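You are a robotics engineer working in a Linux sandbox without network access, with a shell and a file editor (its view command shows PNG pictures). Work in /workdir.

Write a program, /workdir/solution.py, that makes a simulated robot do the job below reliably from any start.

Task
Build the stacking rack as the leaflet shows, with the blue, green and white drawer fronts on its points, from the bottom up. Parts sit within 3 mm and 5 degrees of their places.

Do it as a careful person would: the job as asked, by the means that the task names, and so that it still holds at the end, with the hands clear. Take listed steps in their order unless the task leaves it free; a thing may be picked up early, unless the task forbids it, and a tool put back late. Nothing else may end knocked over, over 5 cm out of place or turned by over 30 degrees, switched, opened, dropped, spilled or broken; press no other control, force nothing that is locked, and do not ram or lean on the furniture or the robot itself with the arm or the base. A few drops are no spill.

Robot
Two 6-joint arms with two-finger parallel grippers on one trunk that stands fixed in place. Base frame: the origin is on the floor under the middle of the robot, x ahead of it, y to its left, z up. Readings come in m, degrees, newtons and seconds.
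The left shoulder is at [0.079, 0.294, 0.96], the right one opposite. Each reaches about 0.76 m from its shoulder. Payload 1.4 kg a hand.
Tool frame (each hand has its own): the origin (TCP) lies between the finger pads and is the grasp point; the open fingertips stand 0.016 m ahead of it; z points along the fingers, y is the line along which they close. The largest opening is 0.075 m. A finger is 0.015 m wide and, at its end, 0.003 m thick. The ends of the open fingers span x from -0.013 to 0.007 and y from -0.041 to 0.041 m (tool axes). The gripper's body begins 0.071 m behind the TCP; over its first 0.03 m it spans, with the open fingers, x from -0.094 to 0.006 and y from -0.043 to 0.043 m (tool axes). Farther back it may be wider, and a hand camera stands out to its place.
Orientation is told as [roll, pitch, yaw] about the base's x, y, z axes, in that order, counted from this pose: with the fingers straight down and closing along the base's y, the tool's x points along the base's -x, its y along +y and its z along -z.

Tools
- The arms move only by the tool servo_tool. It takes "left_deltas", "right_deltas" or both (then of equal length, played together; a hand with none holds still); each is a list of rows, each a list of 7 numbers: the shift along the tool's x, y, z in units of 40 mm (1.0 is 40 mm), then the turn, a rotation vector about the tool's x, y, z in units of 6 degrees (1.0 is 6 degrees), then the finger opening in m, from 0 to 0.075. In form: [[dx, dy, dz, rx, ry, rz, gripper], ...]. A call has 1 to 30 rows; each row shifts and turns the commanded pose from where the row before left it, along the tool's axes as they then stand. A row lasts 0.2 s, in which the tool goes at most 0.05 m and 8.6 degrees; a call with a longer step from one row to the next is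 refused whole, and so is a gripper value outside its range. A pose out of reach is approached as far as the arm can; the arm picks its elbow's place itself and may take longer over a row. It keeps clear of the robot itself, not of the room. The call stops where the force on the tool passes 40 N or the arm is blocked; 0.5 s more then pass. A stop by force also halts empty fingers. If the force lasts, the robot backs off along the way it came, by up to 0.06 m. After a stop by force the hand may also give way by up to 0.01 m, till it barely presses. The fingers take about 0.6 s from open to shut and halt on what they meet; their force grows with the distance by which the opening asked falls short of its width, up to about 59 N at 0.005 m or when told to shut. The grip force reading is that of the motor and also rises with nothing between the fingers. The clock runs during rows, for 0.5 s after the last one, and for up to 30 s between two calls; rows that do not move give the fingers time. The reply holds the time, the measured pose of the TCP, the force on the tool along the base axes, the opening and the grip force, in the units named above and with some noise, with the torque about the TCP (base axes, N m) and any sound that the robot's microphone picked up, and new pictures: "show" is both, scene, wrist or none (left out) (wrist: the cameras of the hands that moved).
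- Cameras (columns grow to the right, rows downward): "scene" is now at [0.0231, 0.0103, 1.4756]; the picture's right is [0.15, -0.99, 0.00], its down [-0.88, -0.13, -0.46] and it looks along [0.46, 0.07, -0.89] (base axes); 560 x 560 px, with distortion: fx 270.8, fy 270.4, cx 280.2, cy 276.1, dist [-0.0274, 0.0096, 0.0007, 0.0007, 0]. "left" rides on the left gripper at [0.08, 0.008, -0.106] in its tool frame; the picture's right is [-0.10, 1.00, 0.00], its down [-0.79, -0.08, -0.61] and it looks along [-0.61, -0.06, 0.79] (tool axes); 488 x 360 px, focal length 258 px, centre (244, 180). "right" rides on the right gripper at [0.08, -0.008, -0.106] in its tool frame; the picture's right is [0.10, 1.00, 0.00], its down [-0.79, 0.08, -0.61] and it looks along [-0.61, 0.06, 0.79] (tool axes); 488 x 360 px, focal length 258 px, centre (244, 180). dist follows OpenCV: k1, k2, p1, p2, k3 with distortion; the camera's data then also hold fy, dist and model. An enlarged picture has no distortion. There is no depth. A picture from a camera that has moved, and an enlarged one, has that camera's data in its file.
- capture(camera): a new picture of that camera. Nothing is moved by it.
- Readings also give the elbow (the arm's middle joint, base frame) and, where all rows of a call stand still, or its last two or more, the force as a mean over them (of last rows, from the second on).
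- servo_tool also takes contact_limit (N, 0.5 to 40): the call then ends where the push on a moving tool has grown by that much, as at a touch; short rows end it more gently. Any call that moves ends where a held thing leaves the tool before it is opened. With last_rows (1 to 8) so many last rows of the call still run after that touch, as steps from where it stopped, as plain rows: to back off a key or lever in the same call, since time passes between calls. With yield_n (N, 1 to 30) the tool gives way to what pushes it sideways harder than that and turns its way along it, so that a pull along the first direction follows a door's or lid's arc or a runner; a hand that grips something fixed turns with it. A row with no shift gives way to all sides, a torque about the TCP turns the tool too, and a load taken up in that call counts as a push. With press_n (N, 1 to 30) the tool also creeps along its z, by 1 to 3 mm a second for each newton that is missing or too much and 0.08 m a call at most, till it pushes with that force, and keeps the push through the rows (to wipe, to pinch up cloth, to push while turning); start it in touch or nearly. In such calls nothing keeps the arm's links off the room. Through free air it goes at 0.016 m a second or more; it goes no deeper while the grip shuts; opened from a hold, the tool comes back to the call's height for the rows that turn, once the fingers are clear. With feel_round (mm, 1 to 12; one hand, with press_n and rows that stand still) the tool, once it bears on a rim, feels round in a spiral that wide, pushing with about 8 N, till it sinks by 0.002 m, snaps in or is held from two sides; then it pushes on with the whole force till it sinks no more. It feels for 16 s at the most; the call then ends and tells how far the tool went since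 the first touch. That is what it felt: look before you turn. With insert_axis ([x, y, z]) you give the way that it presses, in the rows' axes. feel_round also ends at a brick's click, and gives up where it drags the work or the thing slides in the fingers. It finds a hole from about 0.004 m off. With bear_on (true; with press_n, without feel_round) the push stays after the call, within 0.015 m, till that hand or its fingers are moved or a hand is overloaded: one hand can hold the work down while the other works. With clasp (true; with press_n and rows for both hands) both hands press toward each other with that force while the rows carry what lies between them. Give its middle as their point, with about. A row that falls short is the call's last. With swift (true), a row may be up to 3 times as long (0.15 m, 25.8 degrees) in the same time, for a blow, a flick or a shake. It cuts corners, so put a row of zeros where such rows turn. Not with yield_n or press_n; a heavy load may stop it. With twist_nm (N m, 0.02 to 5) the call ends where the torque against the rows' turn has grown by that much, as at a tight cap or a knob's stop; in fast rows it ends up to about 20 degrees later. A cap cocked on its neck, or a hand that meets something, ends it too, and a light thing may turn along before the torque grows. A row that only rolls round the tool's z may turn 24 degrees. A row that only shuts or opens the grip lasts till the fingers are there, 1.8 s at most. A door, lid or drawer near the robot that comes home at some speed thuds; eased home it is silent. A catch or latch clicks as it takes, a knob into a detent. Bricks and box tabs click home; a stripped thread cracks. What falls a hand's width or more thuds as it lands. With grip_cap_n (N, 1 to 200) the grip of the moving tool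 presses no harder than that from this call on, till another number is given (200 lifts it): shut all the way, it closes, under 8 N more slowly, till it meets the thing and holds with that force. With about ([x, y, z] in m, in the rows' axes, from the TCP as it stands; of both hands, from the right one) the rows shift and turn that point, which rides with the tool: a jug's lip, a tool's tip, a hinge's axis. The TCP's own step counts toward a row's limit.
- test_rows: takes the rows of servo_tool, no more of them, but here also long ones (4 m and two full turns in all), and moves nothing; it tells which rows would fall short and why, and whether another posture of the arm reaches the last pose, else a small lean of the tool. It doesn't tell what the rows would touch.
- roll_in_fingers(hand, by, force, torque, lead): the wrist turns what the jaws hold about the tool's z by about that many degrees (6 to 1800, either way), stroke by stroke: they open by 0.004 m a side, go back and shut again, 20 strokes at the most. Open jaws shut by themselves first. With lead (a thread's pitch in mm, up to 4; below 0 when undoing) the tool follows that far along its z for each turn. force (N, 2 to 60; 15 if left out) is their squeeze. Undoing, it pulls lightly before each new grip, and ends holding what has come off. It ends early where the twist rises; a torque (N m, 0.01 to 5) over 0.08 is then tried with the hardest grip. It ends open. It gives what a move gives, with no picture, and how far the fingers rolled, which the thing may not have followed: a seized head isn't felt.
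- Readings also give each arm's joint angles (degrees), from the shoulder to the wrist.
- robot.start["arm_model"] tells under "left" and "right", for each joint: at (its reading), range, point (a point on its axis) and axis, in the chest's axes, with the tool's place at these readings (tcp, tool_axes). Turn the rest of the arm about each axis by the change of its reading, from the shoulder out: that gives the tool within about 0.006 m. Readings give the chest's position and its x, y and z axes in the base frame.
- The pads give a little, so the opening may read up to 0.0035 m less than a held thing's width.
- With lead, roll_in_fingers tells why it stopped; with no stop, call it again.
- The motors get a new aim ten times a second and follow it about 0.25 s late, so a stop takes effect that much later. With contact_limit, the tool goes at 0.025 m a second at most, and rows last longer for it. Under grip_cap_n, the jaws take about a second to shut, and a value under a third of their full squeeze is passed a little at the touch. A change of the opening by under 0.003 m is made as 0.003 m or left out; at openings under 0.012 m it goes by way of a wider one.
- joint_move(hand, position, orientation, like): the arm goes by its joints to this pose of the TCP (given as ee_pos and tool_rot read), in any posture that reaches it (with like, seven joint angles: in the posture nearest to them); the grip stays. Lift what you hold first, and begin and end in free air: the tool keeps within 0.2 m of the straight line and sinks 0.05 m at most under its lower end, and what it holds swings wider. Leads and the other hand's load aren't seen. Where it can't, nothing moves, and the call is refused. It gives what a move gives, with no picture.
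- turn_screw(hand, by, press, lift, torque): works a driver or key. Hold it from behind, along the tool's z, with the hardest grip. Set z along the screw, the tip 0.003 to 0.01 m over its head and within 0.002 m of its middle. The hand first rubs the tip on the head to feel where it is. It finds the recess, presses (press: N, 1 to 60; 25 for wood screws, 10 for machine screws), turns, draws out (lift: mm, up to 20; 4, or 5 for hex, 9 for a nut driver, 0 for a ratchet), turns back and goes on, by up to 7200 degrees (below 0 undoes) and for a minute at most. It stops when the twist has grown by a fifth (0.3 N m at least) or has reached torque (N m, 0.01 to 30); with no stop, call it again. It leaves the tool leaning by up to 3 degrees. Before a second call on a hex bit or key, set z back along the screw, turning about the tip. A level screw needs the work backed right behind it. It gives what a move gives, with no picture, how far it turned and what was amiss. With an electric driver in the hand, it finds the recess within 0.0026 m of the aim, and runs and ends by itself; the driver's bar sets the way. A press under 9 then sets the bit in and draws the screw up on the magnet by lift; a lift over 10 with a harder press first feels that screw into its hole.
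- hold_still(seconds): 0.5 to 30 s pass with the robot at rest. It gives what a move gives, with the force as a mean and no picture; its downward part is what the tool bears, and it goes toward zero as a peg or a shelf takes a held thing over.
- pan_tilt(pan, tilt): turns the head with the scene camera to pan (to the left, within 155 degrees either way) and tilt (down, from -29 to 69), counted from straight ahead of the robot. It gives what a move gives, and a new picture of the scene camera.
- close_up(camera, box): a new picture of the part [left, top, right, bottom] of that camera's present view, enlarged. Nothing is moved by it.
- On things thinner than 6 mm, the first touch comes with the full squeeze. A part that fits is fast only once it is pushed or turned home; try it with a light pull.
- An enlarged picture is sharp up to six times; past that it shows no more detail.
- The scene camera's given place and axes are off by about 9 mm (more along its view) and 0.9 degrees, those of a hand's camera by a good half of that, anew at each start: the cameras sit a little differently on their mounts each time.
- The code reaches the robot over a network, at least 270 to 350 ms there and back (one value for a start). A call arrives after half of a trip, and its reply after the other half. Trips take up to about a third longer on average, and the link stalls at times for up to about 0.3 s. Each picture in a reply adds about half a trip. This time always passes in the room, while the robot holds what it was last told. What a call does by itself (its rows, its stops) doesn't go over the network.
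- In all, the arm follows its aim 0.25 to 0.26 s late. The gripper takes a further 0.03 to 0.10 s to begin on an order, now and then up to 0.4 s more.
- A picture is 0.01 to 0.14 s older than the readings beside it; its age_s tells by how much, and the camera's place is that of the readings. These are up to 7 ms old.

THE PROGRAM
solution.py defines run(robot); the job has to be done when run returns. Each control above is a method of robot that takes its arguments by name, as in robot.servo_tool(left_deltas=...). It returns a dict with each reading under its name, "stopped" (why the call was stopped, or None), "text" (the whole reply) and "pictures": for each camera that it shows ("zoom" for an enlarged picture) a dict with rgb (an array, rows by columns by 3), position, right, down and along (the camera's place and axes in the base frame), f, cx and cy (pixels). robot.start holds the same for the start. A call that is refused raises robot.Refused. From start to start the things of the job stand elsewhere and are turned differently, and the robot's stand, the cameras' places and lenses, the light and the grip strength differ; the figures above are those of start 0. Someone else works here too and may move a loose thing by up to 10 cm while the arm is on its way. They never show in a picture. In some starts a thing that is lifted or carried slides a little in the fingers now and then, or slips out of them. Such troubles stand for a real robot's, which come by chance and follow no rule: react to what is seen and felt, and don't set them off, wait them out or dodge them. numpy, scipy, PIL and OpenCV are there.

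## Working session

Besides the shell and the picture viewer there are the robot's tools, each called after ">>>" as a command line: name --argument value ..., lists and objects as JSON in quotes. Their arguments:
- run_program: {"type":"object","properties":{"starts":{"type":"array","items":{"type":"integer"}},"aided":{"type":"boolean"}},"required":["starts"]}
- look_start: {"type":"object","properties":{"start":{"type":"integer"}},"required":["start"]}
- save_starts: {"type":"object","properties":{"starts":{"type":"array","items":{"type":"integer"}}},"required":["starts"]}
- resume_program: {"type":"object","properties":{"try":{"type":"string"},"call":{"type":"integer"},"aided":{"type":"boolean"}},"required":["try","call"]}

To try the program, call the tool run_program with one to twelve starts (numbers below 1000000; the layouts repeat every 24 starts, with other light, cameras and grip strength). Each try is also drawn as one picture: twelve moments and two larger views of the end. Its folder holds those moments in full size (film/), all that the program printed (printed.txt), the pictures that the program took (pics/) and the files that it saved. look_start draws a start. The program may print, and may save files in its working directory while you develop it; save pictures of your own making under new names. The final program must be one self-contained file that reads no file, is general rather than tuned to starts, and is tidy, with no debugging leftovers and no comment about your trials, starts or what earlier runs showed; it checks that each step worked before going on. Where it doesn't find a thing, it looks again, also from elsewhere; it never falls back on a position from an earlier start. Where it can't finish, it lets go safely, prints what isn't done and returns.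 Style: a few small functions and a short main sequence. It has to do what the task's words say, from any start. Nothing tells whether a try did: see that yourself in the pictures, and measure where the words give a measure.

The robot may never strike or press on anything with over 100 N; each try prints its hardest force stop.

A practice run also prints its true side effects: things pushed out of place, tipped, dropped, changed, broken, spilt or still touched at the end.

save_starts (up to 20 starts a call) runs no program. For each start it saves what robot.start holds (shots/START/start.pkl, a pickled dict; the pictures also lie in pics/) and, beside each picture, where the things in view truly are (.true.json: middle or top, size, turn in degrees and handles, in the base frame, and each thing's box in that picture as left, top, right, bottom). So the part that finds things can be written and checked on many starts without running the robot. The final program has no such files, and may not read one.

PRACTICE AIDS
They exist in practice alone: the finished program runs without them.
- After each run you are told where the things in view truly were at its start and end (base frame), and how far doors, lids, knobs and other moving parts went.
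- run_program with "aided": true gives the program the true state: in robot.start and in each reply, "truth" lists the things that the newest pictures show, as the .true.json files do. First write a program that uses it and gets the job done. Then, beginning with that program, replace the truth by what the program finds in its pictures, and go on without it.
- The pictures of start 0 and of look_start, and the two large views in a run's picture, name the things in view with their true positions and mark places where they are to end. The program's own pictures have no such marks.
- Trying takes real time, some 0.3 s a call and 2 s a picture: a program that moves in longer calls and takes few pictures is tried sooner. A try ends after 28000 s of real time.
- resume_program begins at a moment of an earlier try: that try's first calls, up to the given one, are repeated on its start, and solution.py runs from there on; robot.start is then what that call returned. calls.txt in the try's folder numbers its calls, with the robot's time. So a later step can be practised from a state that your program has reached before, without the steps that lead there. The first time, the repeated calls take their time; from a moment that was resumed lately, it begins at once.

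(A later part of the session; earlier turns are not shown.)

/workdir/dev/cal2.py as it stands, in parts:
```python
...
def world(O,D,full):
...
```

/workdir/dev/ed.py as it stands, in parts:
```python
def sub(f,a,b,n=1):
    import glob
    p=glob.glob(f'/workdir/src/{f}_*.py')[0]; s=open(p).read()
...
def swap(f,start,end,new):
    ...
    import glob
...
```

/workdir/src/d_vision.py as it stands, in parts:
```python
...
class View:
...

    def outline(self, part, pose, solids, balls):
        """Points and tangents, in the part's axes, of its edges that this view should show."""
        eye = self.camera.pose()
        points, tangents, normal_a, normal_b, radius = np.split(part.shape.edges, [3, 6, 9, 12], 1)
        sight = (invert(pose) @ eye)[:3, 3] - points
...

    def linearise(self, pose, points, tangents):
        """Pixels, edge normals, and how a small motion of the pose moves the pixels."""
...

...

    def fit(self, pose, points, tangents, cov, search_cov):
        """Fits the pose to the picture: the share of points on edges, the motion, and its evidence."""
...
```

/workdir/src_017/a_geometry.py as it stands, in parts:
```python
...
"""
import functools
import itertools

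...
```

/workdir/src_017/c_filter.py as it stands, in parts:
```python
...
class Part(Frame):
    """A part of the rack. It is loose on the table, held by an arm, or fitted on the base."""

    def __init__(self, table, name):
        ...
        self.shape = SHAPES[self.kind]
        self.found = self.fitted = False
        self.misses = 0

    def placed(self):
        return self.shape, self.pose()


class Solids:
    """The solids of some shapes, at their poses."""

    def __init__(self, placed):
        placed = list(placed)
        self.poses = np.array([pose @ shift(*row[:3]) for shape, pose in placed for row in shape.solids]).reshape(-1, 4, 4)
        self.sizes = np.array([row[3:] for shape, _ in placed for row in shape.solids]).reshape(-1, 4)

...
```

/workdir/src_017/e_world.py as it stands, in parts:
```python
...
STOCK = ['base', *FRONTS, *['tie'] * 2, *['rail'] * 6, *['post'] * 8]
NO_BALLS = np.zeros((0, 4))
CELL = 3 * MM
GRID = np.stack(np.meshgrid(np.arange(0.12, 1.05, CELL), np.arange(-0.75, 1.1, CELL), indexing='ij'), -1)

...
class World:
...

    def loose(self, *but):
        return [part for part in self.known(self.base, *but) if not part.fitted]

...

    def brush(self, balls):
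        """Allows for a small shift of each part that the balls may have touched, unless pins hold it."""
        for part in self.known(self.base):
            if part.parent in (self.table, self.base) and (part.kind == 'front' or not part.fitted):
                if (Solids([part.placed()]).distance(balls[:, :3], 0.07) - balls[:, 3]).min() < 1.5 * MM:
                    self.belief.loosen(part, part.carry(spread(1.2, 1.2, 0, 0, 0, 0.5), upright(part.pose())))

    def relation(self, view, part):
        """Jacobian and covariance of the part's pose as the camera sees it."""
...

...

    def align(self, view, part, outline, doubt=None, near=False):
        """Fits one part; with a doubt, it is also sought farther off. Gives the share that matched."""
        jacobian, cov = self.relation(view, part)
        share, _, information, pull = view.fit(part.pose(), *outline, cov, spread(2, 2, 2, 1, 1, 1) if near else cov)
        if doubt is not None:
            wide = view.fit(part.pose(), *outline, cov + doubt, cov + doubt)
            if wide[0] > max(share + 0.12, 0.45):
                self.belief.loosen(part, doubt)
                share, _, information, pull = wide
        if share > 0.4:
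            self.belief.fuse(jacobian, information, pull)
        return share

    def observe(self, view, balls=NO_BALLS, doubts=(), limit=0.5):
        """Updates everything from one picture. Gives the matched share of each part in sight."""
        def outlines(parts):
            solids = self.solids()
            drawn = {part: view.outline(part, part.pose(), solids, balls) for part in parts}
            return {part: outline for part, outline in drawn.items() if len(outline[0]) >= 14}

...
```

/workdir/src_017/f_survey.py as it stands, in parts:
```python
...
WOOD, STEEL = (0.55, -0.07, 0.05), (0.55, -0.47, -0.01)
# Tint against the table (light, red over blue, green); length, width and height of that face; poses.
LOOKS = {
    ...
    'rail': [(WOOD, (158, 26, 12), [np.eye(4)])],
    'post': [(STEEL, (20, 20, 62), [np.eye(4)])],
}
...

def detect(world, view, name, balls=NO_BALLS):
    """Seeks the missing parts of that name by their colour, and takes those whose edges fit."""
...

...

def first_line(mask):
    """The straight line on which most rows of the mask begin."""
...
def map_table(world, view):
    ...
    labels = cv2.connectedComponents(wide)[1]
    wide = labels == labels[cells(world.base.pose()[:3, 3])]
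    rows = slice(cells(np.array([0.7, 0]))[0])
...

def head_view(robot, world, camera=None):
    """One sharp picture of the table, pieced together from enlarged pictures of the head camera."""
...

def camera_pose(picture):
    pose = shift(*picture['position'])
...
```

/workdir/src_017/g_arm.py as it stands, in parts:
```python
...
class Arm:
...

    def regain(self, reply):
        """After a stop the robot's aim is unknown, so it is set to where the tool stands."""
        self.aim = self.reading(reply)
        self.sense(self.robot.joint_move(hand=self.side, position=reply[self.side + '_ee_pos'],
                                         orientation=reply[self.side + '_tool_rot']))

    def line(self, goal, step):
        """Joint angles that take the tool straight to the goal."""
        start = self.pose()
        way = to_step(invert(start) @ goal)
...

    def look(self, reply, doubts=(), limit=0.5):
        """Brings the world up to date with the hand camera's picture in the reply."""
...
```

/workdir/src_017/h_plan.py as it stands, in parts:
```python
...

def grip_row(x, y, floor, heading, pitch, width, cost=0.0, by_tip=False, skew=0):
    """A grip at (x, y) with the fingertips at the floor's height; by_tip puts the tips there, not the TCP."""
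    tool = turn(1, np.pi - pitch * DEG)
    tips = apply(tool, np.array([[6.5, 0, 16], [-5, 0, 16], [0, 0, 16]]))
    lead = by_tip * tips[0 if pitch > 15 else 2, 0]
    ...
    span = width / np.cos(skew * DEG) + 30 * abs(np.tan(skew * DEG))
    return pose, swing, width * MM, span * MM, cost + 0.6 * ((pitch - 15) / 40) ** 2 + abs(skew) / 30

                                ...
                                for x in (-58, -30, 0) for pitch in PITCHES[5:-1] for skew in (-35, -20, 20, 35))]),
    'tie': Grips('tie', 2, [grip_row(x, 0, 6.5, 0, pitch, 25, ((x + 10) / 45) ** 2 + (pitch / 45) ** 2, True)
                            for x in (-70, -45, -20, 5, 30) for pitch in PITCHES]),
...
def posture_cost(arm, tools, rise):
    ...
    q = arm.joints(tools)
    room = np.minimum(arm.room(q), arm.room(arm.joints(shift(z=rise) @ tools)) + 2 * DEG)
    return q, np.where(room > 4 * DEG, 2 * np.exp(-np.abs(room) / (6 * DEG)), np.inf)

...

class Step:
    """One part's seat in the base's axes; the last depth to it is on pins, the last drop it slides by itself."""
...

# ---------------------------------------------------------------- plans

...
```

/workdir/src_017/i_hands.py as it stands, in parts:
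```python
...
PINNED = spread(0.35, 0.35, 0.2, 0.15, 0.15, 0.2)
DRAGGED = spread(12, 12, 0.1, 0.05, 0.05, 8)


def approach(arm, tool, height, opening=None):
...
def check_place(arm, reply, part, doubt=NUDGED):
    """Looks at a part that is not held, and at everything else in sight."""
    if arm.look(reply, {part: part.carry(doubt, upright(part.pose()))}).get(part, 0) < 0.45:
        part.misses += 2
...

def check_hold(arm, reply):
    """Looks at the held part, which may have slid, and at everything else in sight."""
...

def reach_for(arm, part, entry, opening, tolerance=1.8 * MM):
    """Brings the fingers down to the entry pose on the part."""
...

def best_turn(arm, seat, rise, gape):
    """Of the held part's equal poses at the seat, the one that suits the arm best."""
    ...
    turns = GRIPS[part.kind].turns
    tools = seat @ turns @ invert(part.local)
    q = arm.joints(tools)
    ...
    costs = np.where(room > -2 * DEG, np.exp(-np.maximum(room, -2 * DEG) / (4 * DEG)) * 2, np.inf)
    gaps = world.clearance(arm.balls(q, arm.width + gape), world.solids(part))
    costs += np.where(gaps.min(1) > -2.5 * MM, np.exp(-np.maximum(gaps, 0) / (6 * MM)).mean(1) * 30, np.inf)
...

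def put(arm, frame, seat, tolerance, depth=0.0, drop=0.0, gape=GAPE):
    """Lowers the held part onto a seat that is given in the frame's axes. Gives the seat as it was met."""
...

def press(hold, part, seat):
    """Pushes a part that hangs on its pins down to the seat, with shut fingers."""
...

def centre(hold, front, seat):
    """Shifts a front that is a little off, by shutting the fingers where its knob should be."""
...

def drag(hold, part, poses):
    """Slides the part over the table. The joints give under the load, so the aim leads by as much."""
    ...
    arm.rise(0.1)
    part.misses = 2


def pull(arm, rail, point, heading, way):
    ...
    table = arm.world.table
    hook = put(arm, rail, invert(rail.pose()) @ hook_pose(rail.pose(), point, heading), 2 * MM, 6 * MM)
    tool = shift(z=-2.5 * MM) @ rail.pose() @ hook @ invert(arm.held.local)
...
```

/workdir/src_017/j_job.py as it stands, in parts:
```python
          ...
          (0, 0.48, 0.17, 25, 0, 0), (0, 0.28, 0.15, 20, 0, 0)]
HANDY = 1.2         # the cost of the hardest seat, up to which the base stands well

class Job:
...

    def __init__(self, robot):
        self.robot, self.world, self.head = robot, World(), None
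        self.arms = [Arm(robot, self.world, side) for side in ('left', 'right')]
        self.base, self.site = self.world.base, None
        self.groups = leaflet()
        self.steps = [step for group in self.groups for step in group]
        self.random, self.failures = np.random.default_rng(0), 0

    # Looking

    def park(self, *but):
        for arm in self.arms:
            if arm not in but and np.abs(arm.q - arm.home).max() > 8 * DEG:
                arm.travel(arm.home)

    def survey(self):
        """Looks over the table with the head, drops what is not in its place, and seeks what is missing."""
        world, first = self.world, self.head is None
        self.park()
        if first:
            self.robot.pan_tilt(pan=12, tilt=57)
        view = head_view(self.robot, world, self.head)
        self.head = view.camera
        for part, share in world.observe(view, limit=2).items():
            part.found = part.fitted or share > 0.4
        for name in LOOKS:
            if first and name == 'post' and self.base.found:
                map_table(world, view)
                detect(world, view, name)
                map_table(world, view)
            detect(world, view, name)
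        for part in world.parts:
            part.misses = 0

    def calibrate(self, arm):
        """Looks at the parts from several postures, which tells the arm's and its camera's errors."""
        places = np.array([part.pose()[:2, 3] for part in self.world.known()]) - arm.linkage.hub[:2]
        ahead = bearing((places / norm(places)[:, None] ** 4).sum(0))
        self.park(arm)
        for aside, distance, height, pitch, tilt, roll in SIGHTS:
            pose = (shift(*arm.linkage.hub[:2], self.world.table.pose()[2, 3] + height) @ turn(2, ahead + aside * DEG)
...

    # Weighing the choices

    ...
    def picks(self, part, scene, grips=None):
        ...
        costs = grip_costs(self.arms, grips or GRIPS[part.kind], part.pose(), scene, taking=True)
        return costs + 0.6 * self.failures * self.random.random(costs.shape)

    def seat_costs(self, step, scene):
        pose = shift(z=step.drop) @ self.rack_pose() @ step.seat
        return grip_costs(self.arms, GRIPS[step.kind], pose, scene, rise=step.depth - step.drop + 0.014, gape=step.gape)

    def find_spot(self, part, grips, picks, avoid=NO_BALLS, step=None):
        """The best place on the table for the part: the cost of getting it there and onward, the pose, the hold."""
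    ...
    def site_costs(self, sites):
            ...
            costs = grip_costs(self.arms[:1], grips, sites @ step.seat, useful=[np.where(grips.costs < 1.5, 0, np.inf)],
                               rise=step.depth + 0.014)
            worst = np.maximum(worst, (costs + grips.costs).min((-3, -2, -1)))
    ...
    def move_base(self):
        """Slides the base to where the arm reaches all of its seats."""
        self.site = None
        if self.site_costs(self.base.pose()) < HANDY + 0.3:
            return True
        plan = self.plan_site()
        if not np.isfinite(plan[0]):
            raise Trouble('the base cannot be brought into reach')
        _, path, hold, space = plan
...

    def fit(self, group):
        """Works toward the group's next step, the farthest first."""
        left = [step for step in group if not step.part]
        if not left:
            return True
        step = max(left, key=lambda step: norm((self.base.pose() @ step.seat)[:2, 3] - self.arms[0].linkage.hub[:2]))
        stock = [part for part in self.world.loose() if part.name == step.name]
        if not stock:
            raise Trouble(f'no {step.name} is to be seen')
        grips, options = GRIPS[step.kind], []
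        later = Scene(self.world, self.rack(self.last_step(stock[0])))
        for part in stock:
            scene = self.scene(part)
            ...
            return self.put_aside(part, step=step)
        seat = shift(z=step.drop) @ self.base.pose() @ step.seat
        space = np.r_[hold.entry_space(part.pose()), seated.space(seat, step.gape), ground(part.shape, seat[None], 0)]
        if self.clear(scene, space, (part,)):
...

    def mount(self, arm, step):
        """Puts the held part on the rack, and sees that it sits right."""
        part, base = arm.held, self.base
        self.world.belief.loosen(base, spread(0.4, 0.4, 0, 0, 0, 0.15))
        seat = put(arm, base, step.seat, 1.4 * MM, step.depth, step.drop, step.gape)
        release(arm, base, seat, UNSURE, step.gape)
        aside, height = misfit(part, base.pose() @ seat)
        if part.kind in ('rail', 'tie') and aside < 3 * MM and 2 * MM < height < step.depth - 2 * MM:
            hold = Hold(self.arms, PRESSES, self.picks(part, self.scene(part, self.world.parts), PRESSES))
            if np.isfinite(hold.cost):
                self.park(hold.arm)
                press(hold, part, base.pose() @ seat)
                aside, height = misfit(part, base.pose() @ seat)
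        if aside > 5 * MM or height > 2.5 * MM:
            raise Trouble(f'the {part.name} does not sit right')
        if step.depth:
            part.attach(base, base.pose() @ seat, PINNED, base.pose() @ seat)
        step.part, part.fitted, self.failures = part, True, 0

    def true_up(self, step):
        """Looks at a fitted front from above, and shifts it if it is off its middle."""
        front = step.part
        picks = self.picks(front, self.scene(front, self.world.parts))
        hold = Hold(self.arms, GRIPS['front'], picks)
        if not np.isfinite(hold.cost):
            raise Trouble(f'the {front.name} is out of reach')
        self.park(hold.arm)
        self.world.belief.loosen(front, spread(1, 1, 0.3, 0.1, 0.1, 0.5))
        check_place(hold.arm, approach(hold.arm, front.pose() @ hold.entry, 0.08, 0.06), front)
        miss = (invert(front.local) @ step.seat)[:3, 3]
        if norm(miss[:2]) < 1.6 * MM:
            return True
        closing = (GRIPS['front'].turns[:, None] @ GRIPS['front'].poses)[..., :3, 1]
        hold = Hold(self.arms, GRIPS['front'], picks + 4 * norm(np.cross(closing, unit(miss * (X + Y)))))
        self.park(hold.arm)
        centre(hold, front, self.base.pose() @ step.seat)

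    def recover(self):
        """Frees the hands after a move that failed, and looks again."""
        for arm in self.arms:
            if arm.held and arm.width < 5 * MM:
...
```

```bash
cd /workdir/dev; cat > e2.py <<'E'
from ed import *
sub('a','import functools\n','import contextlib\nimport functools\n')
# ---- vision takes shapes
sub('d','''    def outline(self, part, pose, solids, balls):
        """Points and tangents, in the part's axes, of its edges that this view should show."""''','''    def outline(self, shape, pose, solids, balls):
        """Points and tangents, in the shape's axes, of its edges that this view should show."""''')
sub('d','part.shape.edges','shape.edges')
sub('c','''    def placed(self):
        return self.shape, self.pose()
''','''    def placed(self):
        return self.shape, self.pose()

    def slides(self):
        """Whether it lies on something with no pin or finger to hold it."""
        return type(self.parent) in (Frame, Part) and (self.kind == 'front' or not self.fitted)

    def doubt(self, cov):
        """A covariance that is given in upright axes, in the part's own terms."""
        return self.carry(cov, upright(self.pose()))
''')
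sub('e',"NO_BALLS = np.zeros((0, 4))\n","NO_BALLS = np.zeros((0, 4))\nBRUSHED = spread(1.8, 1.8, 0, 0, 0, 0.8)\n")
swap('e','    def brush','    def relation','''    def brush(self, balls):
        """Allows for a small shift of each part that the balls may have touched."""
        for part in filter(Part.slides, self.known(self.base)):
            if (Solids([part.placed()]).distance(balls[:, :3], 0.07) - balls[:, 3]).min() < 1.5 * MM:
                self.belief.loosen(part, part.doubt(BRUSHED))

''')
swap('e','    def align','    def observe','''    def align(self, view, part, outline, doubt=None, near=False):
        """Fits one part; if that goes badly, it is sought as far off as the doubt. Gives the share that matched."""
        jacobian, cov = self.relation(view, part)
        share, _, information, pull = view.fit(part.pose(), *outline, cov, spread(2, 2, 2, 1, 1, 1) if near else cov)
        if doubt is None and part.slides() and len(outline[0]) >= 40:
            doubt = part.doubt(3 * BRUSHED)
        if doubt is not None and share < 0.88:
            wide = view.fit(part.pose(), *outline, cov + doubt, cov + doubt)
            if wide[0] > max(share + 0.08, 0.55):
                self.belief.loosen(part, doubt)
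                share, _, information, pull = wide
        if share > 0.4:
            self.belief.fuse(jacobian, information, pull)
        return share

''')
sub('e','view.outline(part, part.pose(), solids, balls)','view.outline(*part.placed(), solids, balls)')
sub('e','''    def loose(self''','''    def missing(self):
        return [part for part in self.parts if not part.found]

    def loose(self''')
# ---- survey
sub('f',"    'post': [(STEEL, (20, 20, 62), [np.eye(4)])],","""    'post': [(STEEL, (20, 20, 62), [np.eye(4)]),
             (STEEL, (62, 18, 14), [shift(z=11 * MM) @ turn(1, way * np.pi / 2) @ shift(z=-31 * MM) for way in (-1, 1)])],""")
swap('f','def detect','def first_line','''def sightings(world, view, name, balls=NO_BALLS, level=0.0):
    """Poses at which unknown parts of that name lie at that level: found by colour, confirmed by their edges."""
    shape, floor = SHAPES[name.split()[-1]], world.table.pose() @ shift(z=level)
    for tint, (length, width, height), rests in LOOKS[name]:
        likely = likeness(top_view(view, floor[2, 3] + height * MM), tint) * (world.inland > 0) * (world.leeway > 0.03)
        for place in itertools.islice(patches(likely, length, width), 24):
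            solids, place = world.solids(), floor @ place
            foot, face = apply(place, np.outer([4, height], Z) * MM)
            if solids.distance(foot, 0.1) > 0 and not solids.hide(view.camera.pose()[:3, 3], face[None])[0]:
                share, pose = max((try_pose(world, view, shape, place, rest, balls) for rest in rests), key=lambda fit: fit[0])
                if share > 0.55:
                    yield pose


def try_pose(world, view, shape, place, rest, balls):
    """How well the shape fits at about that place, and where exactly."""
    pose = place @ rest
    outline = view.outline(shape, pose, Solids([(shape, pose), *map(Part.placed, world.known())]), balls)
    if len(outline[0]) < 30:
        return 0.0, pose
    from_place, from_table = adjoint(invert(rest)), adjoint(invert(pose) @ world.table.pose())
    cov = from_place @ spread(4, 4, 0.1, 0.05, 0.05, 3) @ from_place.T
    share, step = view.fit(pose, *outline, cov + from_table @ world.relation(view, world.table)[1] @ from_table.T, cov)[:2]
    step = adjoint(rest) @ step
    return share, place @ shift(*step[:2]) @ turn(2, step[5]) @ rest


def detect(world, view, names, balls=NO_BALLS):
    """Seeks the missing parts of those names on the table."""
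    for name in names:
        missing = sorted((part for part in world.missing() if part.name == name), key=lambda part: part.fitted)
        for part, pose in zip(missing, sightings(world, view, name, balls)):
            part.attach(world.table, pose, UNPLACED, upright(pose))
            part.found, part.fitted, part.misses = True, False, 0
            world.align(view, part, view.outline(*part.placed(), world.solids(), balls), near=True)


def detect_rack(world, view):
    """Seeks a rack that is no longer in its place, by its topmost plate."""
    base = world.base
    rack = [base, *(part for part in world.known() if part.parent is base)]
    plate = max((part for part in rack if part.kind in ('base', 'front')), key=lambda part: part.pose()[2, 3])
    lift = invert(base.pose()) @ plate.pose()
    for part in rack:
        part.found = False
    for pose in itertools.islice(sightings(world, view, plate.name, level=lift[2, 3]), 1):
        pose = pose @ turn(2, np.pi * (pose[:, 0] @ plate.pose()[:, 0] < 0)) @ shift(z=-lift[2, 3])
        base.attach(world.table, pose, UNPLACED / 100, pose)
    for part in rack:
        part.found = True


''')
sub('f',"# Tint against","UNPLACED = spread(20, 20, 0.1, 0.05, 0.05, 5)\n# Tint against")
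sub('f',"    wide = labels == labels[cells(world.base.pose()[:3, 3])]","    wide = labels == np.bincount(labels[covered], minlength=1).argmax()")
swap('f','def head_view','def camera_pose','''def mosaic(robot, camera, columns, rows, width, height):
    """One sharp picture, pieced together from enlarged pictures of the boxes at those columns and rows."""
    tiles = [robot.close_up(camera=camera, box=[u, v, u + width, v + height])['pictures']['zoom']
             for v in rows for u in columns]
    f, middle = tiles[1]['f'], np.array([900.0, 600.0])
    rgb = np.zeros((1200, 1800, 3), np.uint8)
    for tile in tiles:
        scale = f / tile['f']
        warp = np.c_[scale * np.eye(2), middle - 0.5 - scale * (np.array([tile['cx'], tile['cy']]) - 0.5)]
        cv2.warpAffine(tile['rgb'], warp, rgb.shape[1::-1], rgb, cv2.INTER_LINEAR, cv2.BORDER_TRANSPARENT)
    return dict(tiles[1], rgb=rgb, cx=middle[0], cy=middle[1])


''')
# ---- arm
swap('g','    def regain','    def line','''    def regain(self, reply):
        """After a stop the robot's aim is unknown, so it is set to where the tool stands."""
        self.aim = self.reading(reply)
        with contextlib.suppress(self.robot.Refused):
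            self.sense(self.robot.joint_move(hand=self.side, position=reply[self.side + '_ee_pos'],
                                             orientation=reply[self.side + '_tool_rot'],
                                             like=reply[self.side + '_joint angles']))

''')
swap('g','    def look',None,'''    def fingers(self):
        """The balls of the hand that can be in its camera's view."""
        return place_balls(self.pose(), hand_balls(self.width)[:2 * len(FINGER) + 24])

    def look(self, reply, doubts=(), limit=0.5):
        """Brings the world up to date with the hand camera's picture in the reply."""
        return self.world.observe(View(reply['pictures'][self.side], self.camera), self.fingers(), doubts, limit)
''')
# ---- plan
swap('h',"    'tie': Grips(","RAKES",'''    'tie': Grips('tie', 2, [grip_row(x, 0, 6.5, 0, pitch, 25, ((x + 32) / 25) ** 2 + (pitch / 45) ** 2, True)
                            for x in (-70, -45, -32, -12, 12) for pitch in PITCHES]),
    'post': Grips('post', 24, [*(grip_row(0, 0, 35, 0, pitch, 22) for pitch in PITCHES),
                               *(grip_row(0, 0, 35, 0, pitch, 22, 1.5, back=11) for pitch in (-42, -36, 54, 60))]),
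    'front': Grips('front', 2, [grip_row(0, 0, 22, heading, pitch, 22, abs(np.cos(heading * DEG)) ** 0.5 * (pitch / 32) ** 2)
                                for heading in range(0, 180, 15) for pitch in PITCHES[2:]]),
}
''')
sub('h','''by_tip=False, skew=0):
    """A grip at (x, y) with the fingertips at the floor's height; by_tip puts the tips there, not the TCP."""
    tool = turn(1, np.pi - pitch * DEG)
''','''by_tip=False, skew=0, back=0):
    """A grip at (x, y) with the fingertips at the floor's height, or drawn back from there along the fingers.

    With by_tip the fingertips are at (x, y), and not the TCP.
    """
    tool = turn(1, np.pi - pitch * DEG)
''')
sub('h',"    return pose, swing, width","    return pose @ shift(z=-back * MM), swing, width")
swap('h','class Step:','# ---------------------------------------------------------------- plans','''class Descent:
    """How a part is lowered onto a seat (mm).

    It is lined up above the seat to within a tolerance, let go at the drop's height after a push beyond it,
    and has arrived if it is lower than a limit and nearer than the slack.
    """

    def __init__(self, above, tolerance, push, limit, slack=9.0, drop=0, gape=GAPE):
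        self.above, self.tolerance, self.push, self.limit = above * MM, tolerance * MM, push * MM, limit * MM
        self.slack, self.drop, self.gape = slack * MM, drop * MM, gape
        self.rise = self.above - self.drop + 8 * MM


DESCENTS = {'rail': Descent(34, 1.4, 2.5, 22), 'post': Descent(22, 1.4, 2.5, 10), 'front': Descent(7, 1.3, 4, 4, slack=2),
            'tie': Descent(22, 1.2, 3.5, 13, drop=11, gape=-5 * MM),
            'table': Descent(12, 4, 5, 7), 'hook': Descent(12, 2, 2.5, 3)}


class Step:
    """One part's seat in the base's axes, and the part that is in it."""

    def __init__(self, name, x, y, z, heading=0):
        self.name, self.kind = name, name.split()[-1]
        self.seat, self.descent = shift(x * MM, y * MM, z * MM) @ turn(2, heading * DEG), DESCENTS[self.kind]
        self.part, self.tries = None, 0

    def done(self):
        return bool(self.part and self.part.fitted)


def leaflet():
    """The steps in the leaflet's order, in groups whose own order is free.

    A front is also in the group after it, since the fingers may shift it then.
    """
    groups = []
    for name, z in zip(FRONTS, (20, 94, 168)):
        front = Step(name, 0, 0, z + 22)
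        groups += [[Step('rail', x, 0, z, 90) for x in (-85, 85)], [front],
                   [front, *(Step('post', x, y, z + 12) for x, y in PINS)]]
    groups[-1][1:] = [Step('tie', 0, y, 180) for y in (-64, 64)]
    return groups


''')
E
python3 e2.py; python3 - <<'E'
import pickle
f=open('/workdir/runs/017_start101/calls.pkl','rb'); c=pickle.load(f); print([k for k in c[2]])
for i in range(90): c=pickle.load(f); 
f.seek(0)
cs=[pickle.load(f) for i in range(92)]
for i in (86,87,88,89): print(i,cs[i][0],cs[i][2]['text'][:420].replace('\n',' | '),cs[i][2]['left_grip_width'])
E
```

```text
['stopped', 'text', 'time', 'left_ee_pos', 'left_tool_rot', 'left_force', 'left_wrist_torque', 'left_grip_width', 'left_gripper_force', 'left_joint angles', 'left_elbow', 'right_ee_pos', 'right_tool_rot', 'right_force', 'right_wrist_torque', 'right_grip_width', 'right_gripper_force', 'right_joint angles', 'right_elbow', 'chest position', 'chest axes', 'head pan, tilt', 'truth', 'pictures', 'arm_model']
86 servo_tool time: 215.9 | left_ee_pos: [0.3193, 0.0169, 0.7612] | left_tool_rot: [-0.3, -15.5, -74.1] | left_force: [-0.4, 0.6, 0.8] | left_mean force: [-0.71, 1.22, 0.86] | left_wrist_torque: [-0.05, -0.01, -0.01] | left_grip_width: 0.0248 | left_gripper_force: 53.9 | left_joint angles: [47.2, 36.3, 0.0, 109.2, 20.8, 82.8, -26.1] | left_elbow: [0.18, 0.171, 1.173] | right_ee_pos: [0.0621, -0.5942, 1.0839] | right_tool_rot: [0.2, -20.1, -89.9] | right_ 0.0248
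87 servo_tool time: 218.3 | left_ee_pos: [0.3186, 0.0196, 0.7977] | left_tool_rot: [-0.6, -15.0, -74.0] | left_force: [-0.6, -0.2, 0.2] | left_mean force: [0.65, -1.11, -1.75] | left_wrist_torque: [-0.02, -0.03, 0.01] | left_grip_width: 0.0 | left_gripper_force: 33.9 | left_joint angles: [47.0, 31.4, 0.0, 107.0, 28.4, 82.7, -26.2] | left_elbow: [0.1671, 0.1851, 1.1848] | right_ee_pos: [0.0621, -0.5942, 1.0839] | right_tool_rot: [0.2, -20.1, -89.9] | righ 0.0
88 joint_move time: 219.6 | left_ee_pos: [0.3185, 0.0196, 0.7976] | left_tool_rot: [-0.6, -15.0, -74.0] | left_force: [-0.7, -0.3, 0.3] | left_wrist_torque: [0.01, -0.03, 0.0] | left_grip_width: 0.0 | left_gripper_force: 33.7 | left_joint angles: [47.1, 31.4, 0.0, 107.0, 28.4, 82.7, -26.2] | left_elbow: [0.1671, 0.1851, 1.1848] | right_ee_pos: [0.0622, -0.5942, 1.0839] | right_tool_rot: [0.2, -20.1, -89.9] | right_force: [0.1, 0.5, -2.2] | right_wrist_to 0.0
89 servo_tool time: 222.2 | left_ee_pos: [0.3165, 0.0227, 0.8333] | left_tool_rot: [-0.7, -14.7, -73.9] | left_force: [-0.3, -0.5, 0.2] | left_mean force: [-0.25, -0.35, -1.36] | left_wrist_torque: [-0.03, -0.02, -0.01] | left_grip_width: 0.0 | left_gripper_force: 33.6 | left_joint angles: [47.0, 27.0, 0.0, 104.7, 35.5, 82.7, -26.2] | left_elbow: [0.1551, 0.198, 1.195] | right_ee_pos: [0.0622, -0.5942, 1.0839] | right_tool_rot: [0.2, -20.1, -89.9] | righ 0.0
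```

```bash
cd /workdir/dev; cat > e3.py <<'E'
from ed import *
sub('c',"        self.found = self.fitted = False\n        self.misses = 0\n","        self.found, self.step, self.misses = False, None, 0\n")
sub('c',"not self.fitted)","not self.step)")
sub('c','''It is loose on the table, held by an arm, or fitted on the base."""''','''It is loose, held by an arm, or fitted on the base for a step."""''')
sub('e',"if not part.fitted]","if not part.step]")
sub('f',"key=lambda part: part.fitted)","key=lambda part: bool(part.step))")
sub('f',"part.found, part.fitted, part.misses = True, False, 0","part.found, part.step, part.misses = True, None, 0")
sub('h',"return bool(self.part and self.part.fitted)","return bool(self.part and self.part.step is self)")
# ---- hands
sub('i',"DRAGGED = spread(12, 12, 0.1, 0.05, 0.05, 8)\n","DRAGGED = spread(12, 12, 0.1, 0.05, 0.05, 8)\nFEELERS = np.array([[0, 0], [0, 0], [2.5, 0], [-2.5, 0], [0, 2], [0, -2]]) * MM   # ahead and aside, try by try\n")
sub('i',"part.carry(doubt, upright(part.pose()))}).get(part, 0) < 0.45","part.doubt(doubt)}).get(part, 0) < 0.5")
swap('i','def check_hold','def reach_for','''def check_hold(arm, reply, target=None):
    """Looks at the held part, which may have slid, and at the part that it is to go onto."""
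    part = arm.held
    arm.world.belief.loosen(part, part.carry(spread(0.4, 0.1, 0.4, 0.1, 0.3, 0.15), arm.pose()))
    shares = arm.look(reply, {part: part.carry(SLID, arm.pose())})
    if shares.get(part, 0) < 0.45 or arm.width < 3 * MM:
        raise Trouble(f'the {part.name} has slipped')
    below = [share for other, share in shares.items() if target in (other, other.parent)]
    if isinstance(target, Part) and (not below or np.mean(below) < 0.5):
        target.misses += 2
        raise Trouble(f'the {target.name} is not where it was expected')


''')
sub('i','def best_turn(arm, seat, rise, gape):','def best_turn(arm, seat, descent):')
sub('i',"    tools = seat @ turns @ invert(part.local)","    tools = shift(z=descent.drop) @ seat @ turns @ invert(part.local)")
sub('i',"arm.room(arm.joints(shift(z=rise) @ tools)) + 2 * DEG)\n    costs = np.where","arm.room(arm.joints(shift(z=descent.above - descent.drop) @ tools)) + 2 * DEG)\n    costs = np.where")
sub('i',"arm.balls(q, arm.width + gape)","arm.balls(q, arm.width + descent.gape)")
swap('i','def put(','def press','''def line_up(arm, frame, seat, descent):
    """Holds the part right above the seat, by sight."""
    for learning in (1.0, 0.6, 0.5, 0.4, 0.4, 0.4):
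        goal = frame.pose() @ seat @ invert(arm.held.local)
        check_hold(arm, arm.hover(shift(z=descent.above) @ goal, learning))
        aside, height = misfit(arm.held, frame.pose() @ seat)
        if aside < descent.tolerance and abs(height - descent.above) < 3 * MM:
            return


def put(arm, frame, seat, descent):
    """Lowers the held part onto a seat that is given in the frame's axes. Gives the seat as it was met.

    Before each try it is held off to the outside, where the camera can see the pins.
    """
    part = arm.held
    seat = seat @ best_turn(arm, frame.pose() @ seat, descent)
    outside = shift(*0.025 * unit(seat[:3, 3] * (X + Y)) * (frame is arm.world.base))
    for ahead, aside in FEELERS:
        check_hold(arm, approach(arm, frame.pose() @ outside @ seat @ invert(part.local), descent.above + 0.03), frame)
        across = unit(arm.pose()[:3, 1] * (X + Y))
        aim = shift(*(ahead * np.cross(across, Z) + aside * across) @ frame.pose()[:3, :3]) @ seat
        line_up(arm, frame, aim, descent)
        goal = frame.pose() @ aim @ invert(part.local)
        check_hold(arm, arm.plumb(goal, descent.above, descent.drop - descent.push, 3 * MM, show=True))
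        aside, height = misfit(part, frame.pose() @ seat)
        if aside < descent.slack and height < descent.limit:
            return seat
        check_hold(arm, arm.rise(descent.above - height + 0.01))
        arm.world.belief.loosen(frame, spread(1, 1, 0, 0, 0, 0.5) * isinstance(frame, Part))
    raise Trouble(f'the {part.name} does not go home')


def release(arm, frame, seat, cov, gape=GAPE):
    """Opens the fingers, draws them up, and looks for the part at the seat."""
    part = arm.held
    arm.grip(arm.width + max(gape + 2 * MM, 3.5 * MM))
    arm.held = None
    part.attach(frame, frame.pose() @ seat, cov, upright(frame.pose() @ seat))
    check_place(arm, arm.rise(0.055), part, 4 * cov)


def set_down(arm, spot):
    """Puts the held part on the table."""
    table = arm.world.table
    release(arm, table, put(arm, table, invert(table.pose()) @ spot, DESCENTS['table']), RESTING)


def let_go(arm):
    """Lowers the held part onto whatever is under it, and opens the fingers."""
    part = arm.held
    points = apply(shift(z=-np.arange(0, 0.4, 4 * MM)) @ part.pose(), part.shape.edges[:, :3])
    gaps = np.minimum(points[..., 2] - arm.world.table.pose()[2, 3], arm.world.solids(part).distance(points, 0.07))
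    depths = np.arange((gaps.min(1) < 0).argmax() + 1) * 4 * MM
    with contextlib.suppress(Trouble):
        arm.drive(arm.nearest(shift(z=-depths) @ arm.pose()))
    arm.grip(arm.width + GAPE)
    arm.held, part.found = None, False
    arm.rise(0.055)


''')
swap('i','def centre','def drag','')
sub('i',"hook_pose(rail.pose(), point, heading), 2 * MM, 6 * MM)","hook_pose(rail.pose(), point, heading), DESCENTS['hook'])")
sub('i',"    part.misses = 2\n","    part.misses = 2\n")
# ---- job
sub('j',"HANDY = 1.2 ","SURE = 0.7          # the share of a part's edges that has to match for it to be surely in its place\nHANDY = 1.2 ")
swap('j','    def __init__(self, robot):','    # Weighing','''    def __init__(self, robot):
        self.robot, self.world, self.head = robot, World(), None
        self.arms = [Arm(robot, self.world, side) for side in ('left', 'right')]
        self.base, self.site = self.world.base, None
        self.groups = leaflet()
        self.steps = list(dict.fromkeys(step for group in self.groups for step in group))
        self.random, self.failures = np.random.default_rng(0), 0

    # Looking

    def park(self, *but):
        for arm in self.arms:
            if arm not in but and np.abs(arm.q - arm.home).max() > 8 * DEG:
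                arm.travel(arm.home)

    def head_view(self):
        self.park()
        picture = mosaic(self.robot, 'scene', (0, 185, 370), (90, 275), 190, 190)
        self.head = self.head or Frame(self.world.belief, None, camera_pose(picture), spread(9, 9, 15, 1, 1, 1))
        return View(picture, self.head)

    def survey(self, latest=()):
        """Checks the loose and the latest fitted parts with the head, and seeks those that are not in their places."""
        world, view = self.world, self.head_view()
        doubts = {part: part.doubt(4 * UNSURE) for part in world.known() if part in latest or part.parent is self.base and not part.step}
        shares = world.observe(view, doubts=doubts, limit=2)
        if shares.get(self.base, 1) < SURE - 0.1:
            detect_rack(world, view)
            shares = world.observe(view, doubts=doubts, limit=2)
        unsure = [part for part in (*world.loose(), *latest) if shares.get(part, 1) < SURE]
        for part in unsure:
            part.found = False
        detect(world, view, LOOKS)
        for part in unsure:
            part.found = part.found or shares[part] > 0.4
            part.step = part.step if part.found else None
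        for part in world.parts:
            part.misses = 0

    def sight(self, arm, ahead, distance, height, pitch, tilt=0, roll=0):
        """Takes the hand to a place over the table, and takes a picture there."""
        pose = (shift(*arm.linkage.hub[:2], self.world.table.pose()[2, 3] + height) @ turn(2, ahead)
                @ shift(distance) @ turn(1, np.pi - pitch * DEG) @ turn(0, tilt * DEG) @ turn(2, roll * DEG))
        self.park(arm)
        return arm.travel(arm.nearest(pose), show=True)

    def prepare(self):
        """Maps the table, and looks at the parts from several postures, which tells the arms' and cameras' errors."""
        world = self.world
        self.robot.pan_tilt(pan=12, tilt=57)
        view = self.head_view()
        detect(world, view, [name for name in LOOKS if name != 'post'])
        if not world.known():
            raise Trouble('no parts are to be seen')
        map_table(world, view)
        detect(world, view, LOOKS)
        map_table(world, view)
        for arm in self.arms[::-1]:
            places = np.array([part.pose()[:2, 3] for part in world.known()]) - arm.linkage.hub[:2]
            ahead = bearing((places / norm(places)[:, None] ** 4).sum(0))
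            for aside, *posture in SIGHTS:
                arm.look(self.sight(arm, ahead + aside * DEG, *posture), limit=0.7)
        if world.missing():
            self.seek()
        return True

    def seek(self):
        """Looks for the missing parts from elsewhere, with the hands' cameras."""
        for arm, ahead, pitch in itertools.product(self.arms, (-35, 0, 35), (-15, 15)):
            if self.world.missing():
                with contextlib.suppress(Trouble):
                    self.sight(arm, (ahead + self.random.uniform(-12, 12)) * DEG, 0.36, 0.29, pitch)
                    view = View(mosaic(self.robot, arm.side, (0, 240), (0, 130), 248, 183), arm.camera)
                    self.world.observe(view, arm.fingers(), limit=0.7)
                    detect(self.world, view, LOOKS, arm.fingers())

''')
sub('j',"0.6 * self.failures * self.random","0.6 * min(self.failures, 4) * self.random")
swap('j','    def seat_costs','    def find_spot','''    def seat_costs(self, step, scene):
        pose = shift(z=step.descent.drop) @ self.rack_pose() @ step.seat
        return grip_costs(self.arms, GRIPS[step.kind], pose, scene, rise=step.descent.rise, gape=step.descent.gape)

''')
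sub('j',"rise=step.depth + 0.014)","rise=step.descent.above + 8 * MM)")
sub('j','''        self.site = None
''','''        self.site = None
        if not self.base.found:
            self.seek()
        if not self.base.found:
            raise Trouble('the base is not to be seen')
''')
swap('j','    def fit(self','        grips, options','''    def fit(self, group):
        """Works toward the group's next step: its front first, then the farthest."""
        left = [step for step in group if not step.done()]
        if not left:
            return self.inspect(group)
        far = {step: norm((self.base.pose() @ step.seat)[:2, 3] - self.arms[0].linkage.hub[:2]) for step in left}
        step = max(left, key=lambda step: (step.kind == 'front', far[step]))
        stock = [part for part in self.world.loose() if part.name == step.name]
        if not stock:
            self.seek()
            raise Trouble(f'a {step.name} was not to be seen')
''')
sub('j',"        seat = shift(z=step.drop) @ self.base.pose() @ step.seat\n","        seat = shift(z=step.descent.drop) @ self.base.pose() @ step.seat\n")
sub('j',"seated.space(seat, step.gape)","seated.space(seat, step.descent.gape)")
swap('j','    def mount(self',None,'''    def mount(self, arm, step):
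        """Puts the held part on the rack, and sees that it sits right."""
        part, base, on_pins = arm.held, self.base, step.kind != 'front'
        self.world.belief.loosen(base, spread(0.4, 0.4, 0, 0, 0, 0.15))
        seat = put(arm, base, step.seat, step.descent)
        release(arm, base, seat, UNSURE if on_pins else RESTING, step.descent.gape)
        aside, height = misfit(part, base.pose() @ seat)
        if part.kind in ('rail', 'tie') and aside < 3 * MM and 2 * MM < height < step.descent.above - 8 * MM:
            hold = Hold(self.arms, PRESSES, self.picks(part, self.scene(part, self.world.parts), PRESSES))
            if np.isfinite(hold.cost):
                self.park(hold.arm)
                press(hold, part, base.pose() @ seat)
                aside, height = misfit(part, base.pose() @ seat)
        if aside > 5 * MM or height > 2.5 * MM:
            raise Trouble(f'the {part.name} does not sit right')
        if on_pins:
            part.attach(base, base.pose() @ seat, PINNED, base.pose() @ seat)
        step.part, part.step, self.failures = part, step, 0
        step.tries += 1

    def inspect(self, group):
        """Measures the group's parts with the head. Those that are off their seats count as loose again."""
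        for step in group:
            self.world.belief.loosen(step.part, RESTING * (step.kind == 'front'))
        self.survey([step.part for step in group])
        for step in filter(Step.done, group):
            miss = (invert(step.seat) @ step.part.local)[:3, 3]
            if norm(miss) > (min(1.4 + 0.3 * step.tries, 2.7) if step.kind == 'front' else 2.7) * MM:
                step.part.step = None
        return all(step.done() for step in group)

    def recover(self):
        """Frees the hands after a move that failed."""
        for arm in self.arms:
            if arm.held:
                arm.grip(0.0)
            if arm.held and arm.width < 5 * MM:
                arm.held.found, arm.held = False, None
            if np.abs(arm.q - arm.home).max() > 8 * DEG:
                arm.rise(0.04)
            if arm.held:
                self.lay_down(arm)

    def repeat(self, move, *arguments):
        """Makes the move until nothing is left for it to do; after a failure it frees the hands and looks again."""
        failed = False
        for _ in range(40):
            try:
                if failed:
                    self.recover()
                if self.head and (failed or any(part.misses > 1 or not part.found for part in self.world.parts if not part.step)):
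                    self.survey()
                failed = False
                if move(*arguments):
                    return
            except (Trouble, self.robot.Refused) as trouble:
                print(f'Trouble: {trouble}.')
                failed, self.failures = True, self.failures + 1
                if self.failures > 10:
                    break
        raise Trouble('the work makes no headway')

    def build(self):
        if not any(step.done() for step in self.steps):
            self.repeat(self.move_base)
        for group in self.groups:
            if not all(step.done() for step in group):
                if group is not self.groups[0]:
                    self.repeat(self.rescue)
                self.repeat(self.fit, group)

    def finish(self):
        """Frees the hands, draws them back, and tells what is not done."""
        if any(arm.held for arm in self.arms):
            with contextlib.suppress(Trouble, self.robot.Refused):
                self.recover()
        with contextlib.suppress(Trouble, self.robot.Refused):
            for arm in self.arms:
                if arm.held:
                    let_go(arm)
            self.park()
        left = [step.name for step in self.steps if not step.done()]
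        print('Not fitted: ' + ', '.join(left) + '.' if left else 'The rack is built.')


def run(robot):
    job = Job(robot)
    try:
        job.repeat(job.prepare)
        job.build()
    except Trouble as trouble:
        print(f'Giving up: {trouble}.')
    finally:
        job.finish()
''')
E
python3 e3.py; cat fake.py sim.py | head -120
```

```text
class _All(dict):
    def get(s,k,d=None): return 1.0
EVENTS=[];NCALL=[0]
def _drive(self,path,opening=None,rest=1,show=False):
    NCALL[0]+=1
    if len(path): self.q=self.allowed(np.array(path[-1]),0.3*DEG)
    if opening is not None: self.opening=opening; self.width=opening if opening>0 else getattr(self,'want',0)
    return {}
Arm.drive=_drive; Arm.look=lambda *a,**k:_All()
def _hover(self,goal,learning): return self.drive([self.joints(goal)])
Arm.hover=_hover
Job.survey=lambda self:None
def _wrap(name,text):
    f=globals()[name]
    def g(*a,**k):
        EVENTS.append(text(*a,**k)); return f(*a,**k)
    globals()[name]=g
def _t(hold,part):
    hold.arm.want=hold.width; return '%s:%s(%.1f%s)'%(hold.arm.side[0].upper(),tag(part),hold.cost,'s'*int(hold.span>hold.width))
_wrap('clasp',_t); _wrap('set_down',lambda arm,spot:'>table'); _wrap('pull',lambda arm,rail,p,h,way:'>PULL %s %.2f'%(tag(rail),norm(way)))
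_wrap('drag',lambda hold,part,P:(lambda goal:'DRAG %.2f %d'%(norm((goal-part.pose())[:3,3]),(bearing(goal[:,0])-bearing(part.pose()[:,0]))/DEG))(P[-1]))
def _survey(self):
    for p in self.world.parts: p.misses=0
Job.survey=_survey
from off import *
import traceback
def one(G,job,name,pic=True):
    G['EVENTS'].clear(); G['NCALL'][0]=0; ims=[]; t=time.process_time(); G['print']=lambda *a:G['EVENTS'].append('!!'+str(a[0]))
    class R: Refused=KeyError
    job.robot=R; rep=job.repeat
    def repeat(move,*a):
        try: rep(move,*a)
        finally:
            if pic and (move.__name__=='move_base' or move.__name__=='rescue' and sum(bool(s.part) for s in job.steps)==2): ims.append(draw(G,job.world,[] if job.site is None else [(job.base,job.site)]))
    job.repeat=repeat; ok='OK'
    try: G['build'](job)
    except G['Trouble'] as e: ok='FAIL'
    print(name,ok,'%.0fs'%(time.process_time()-t),sum(bool(s.part) for s in job.steps),'relays',G['EVENTS'].count('>table'),' '.join(G['EVENTS']),flush=True)
    ims.append(draw(G,job.world)); return ims
if __name__=='__main__':
    G=env('fake.py','dbgroute.py'); ims=[]
    for i in map(int,sys.argv[1:]): pickle.dump(one(G,layout(G,i),i),open(f'/tmp/sim{i}.pkl','wb'))
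```

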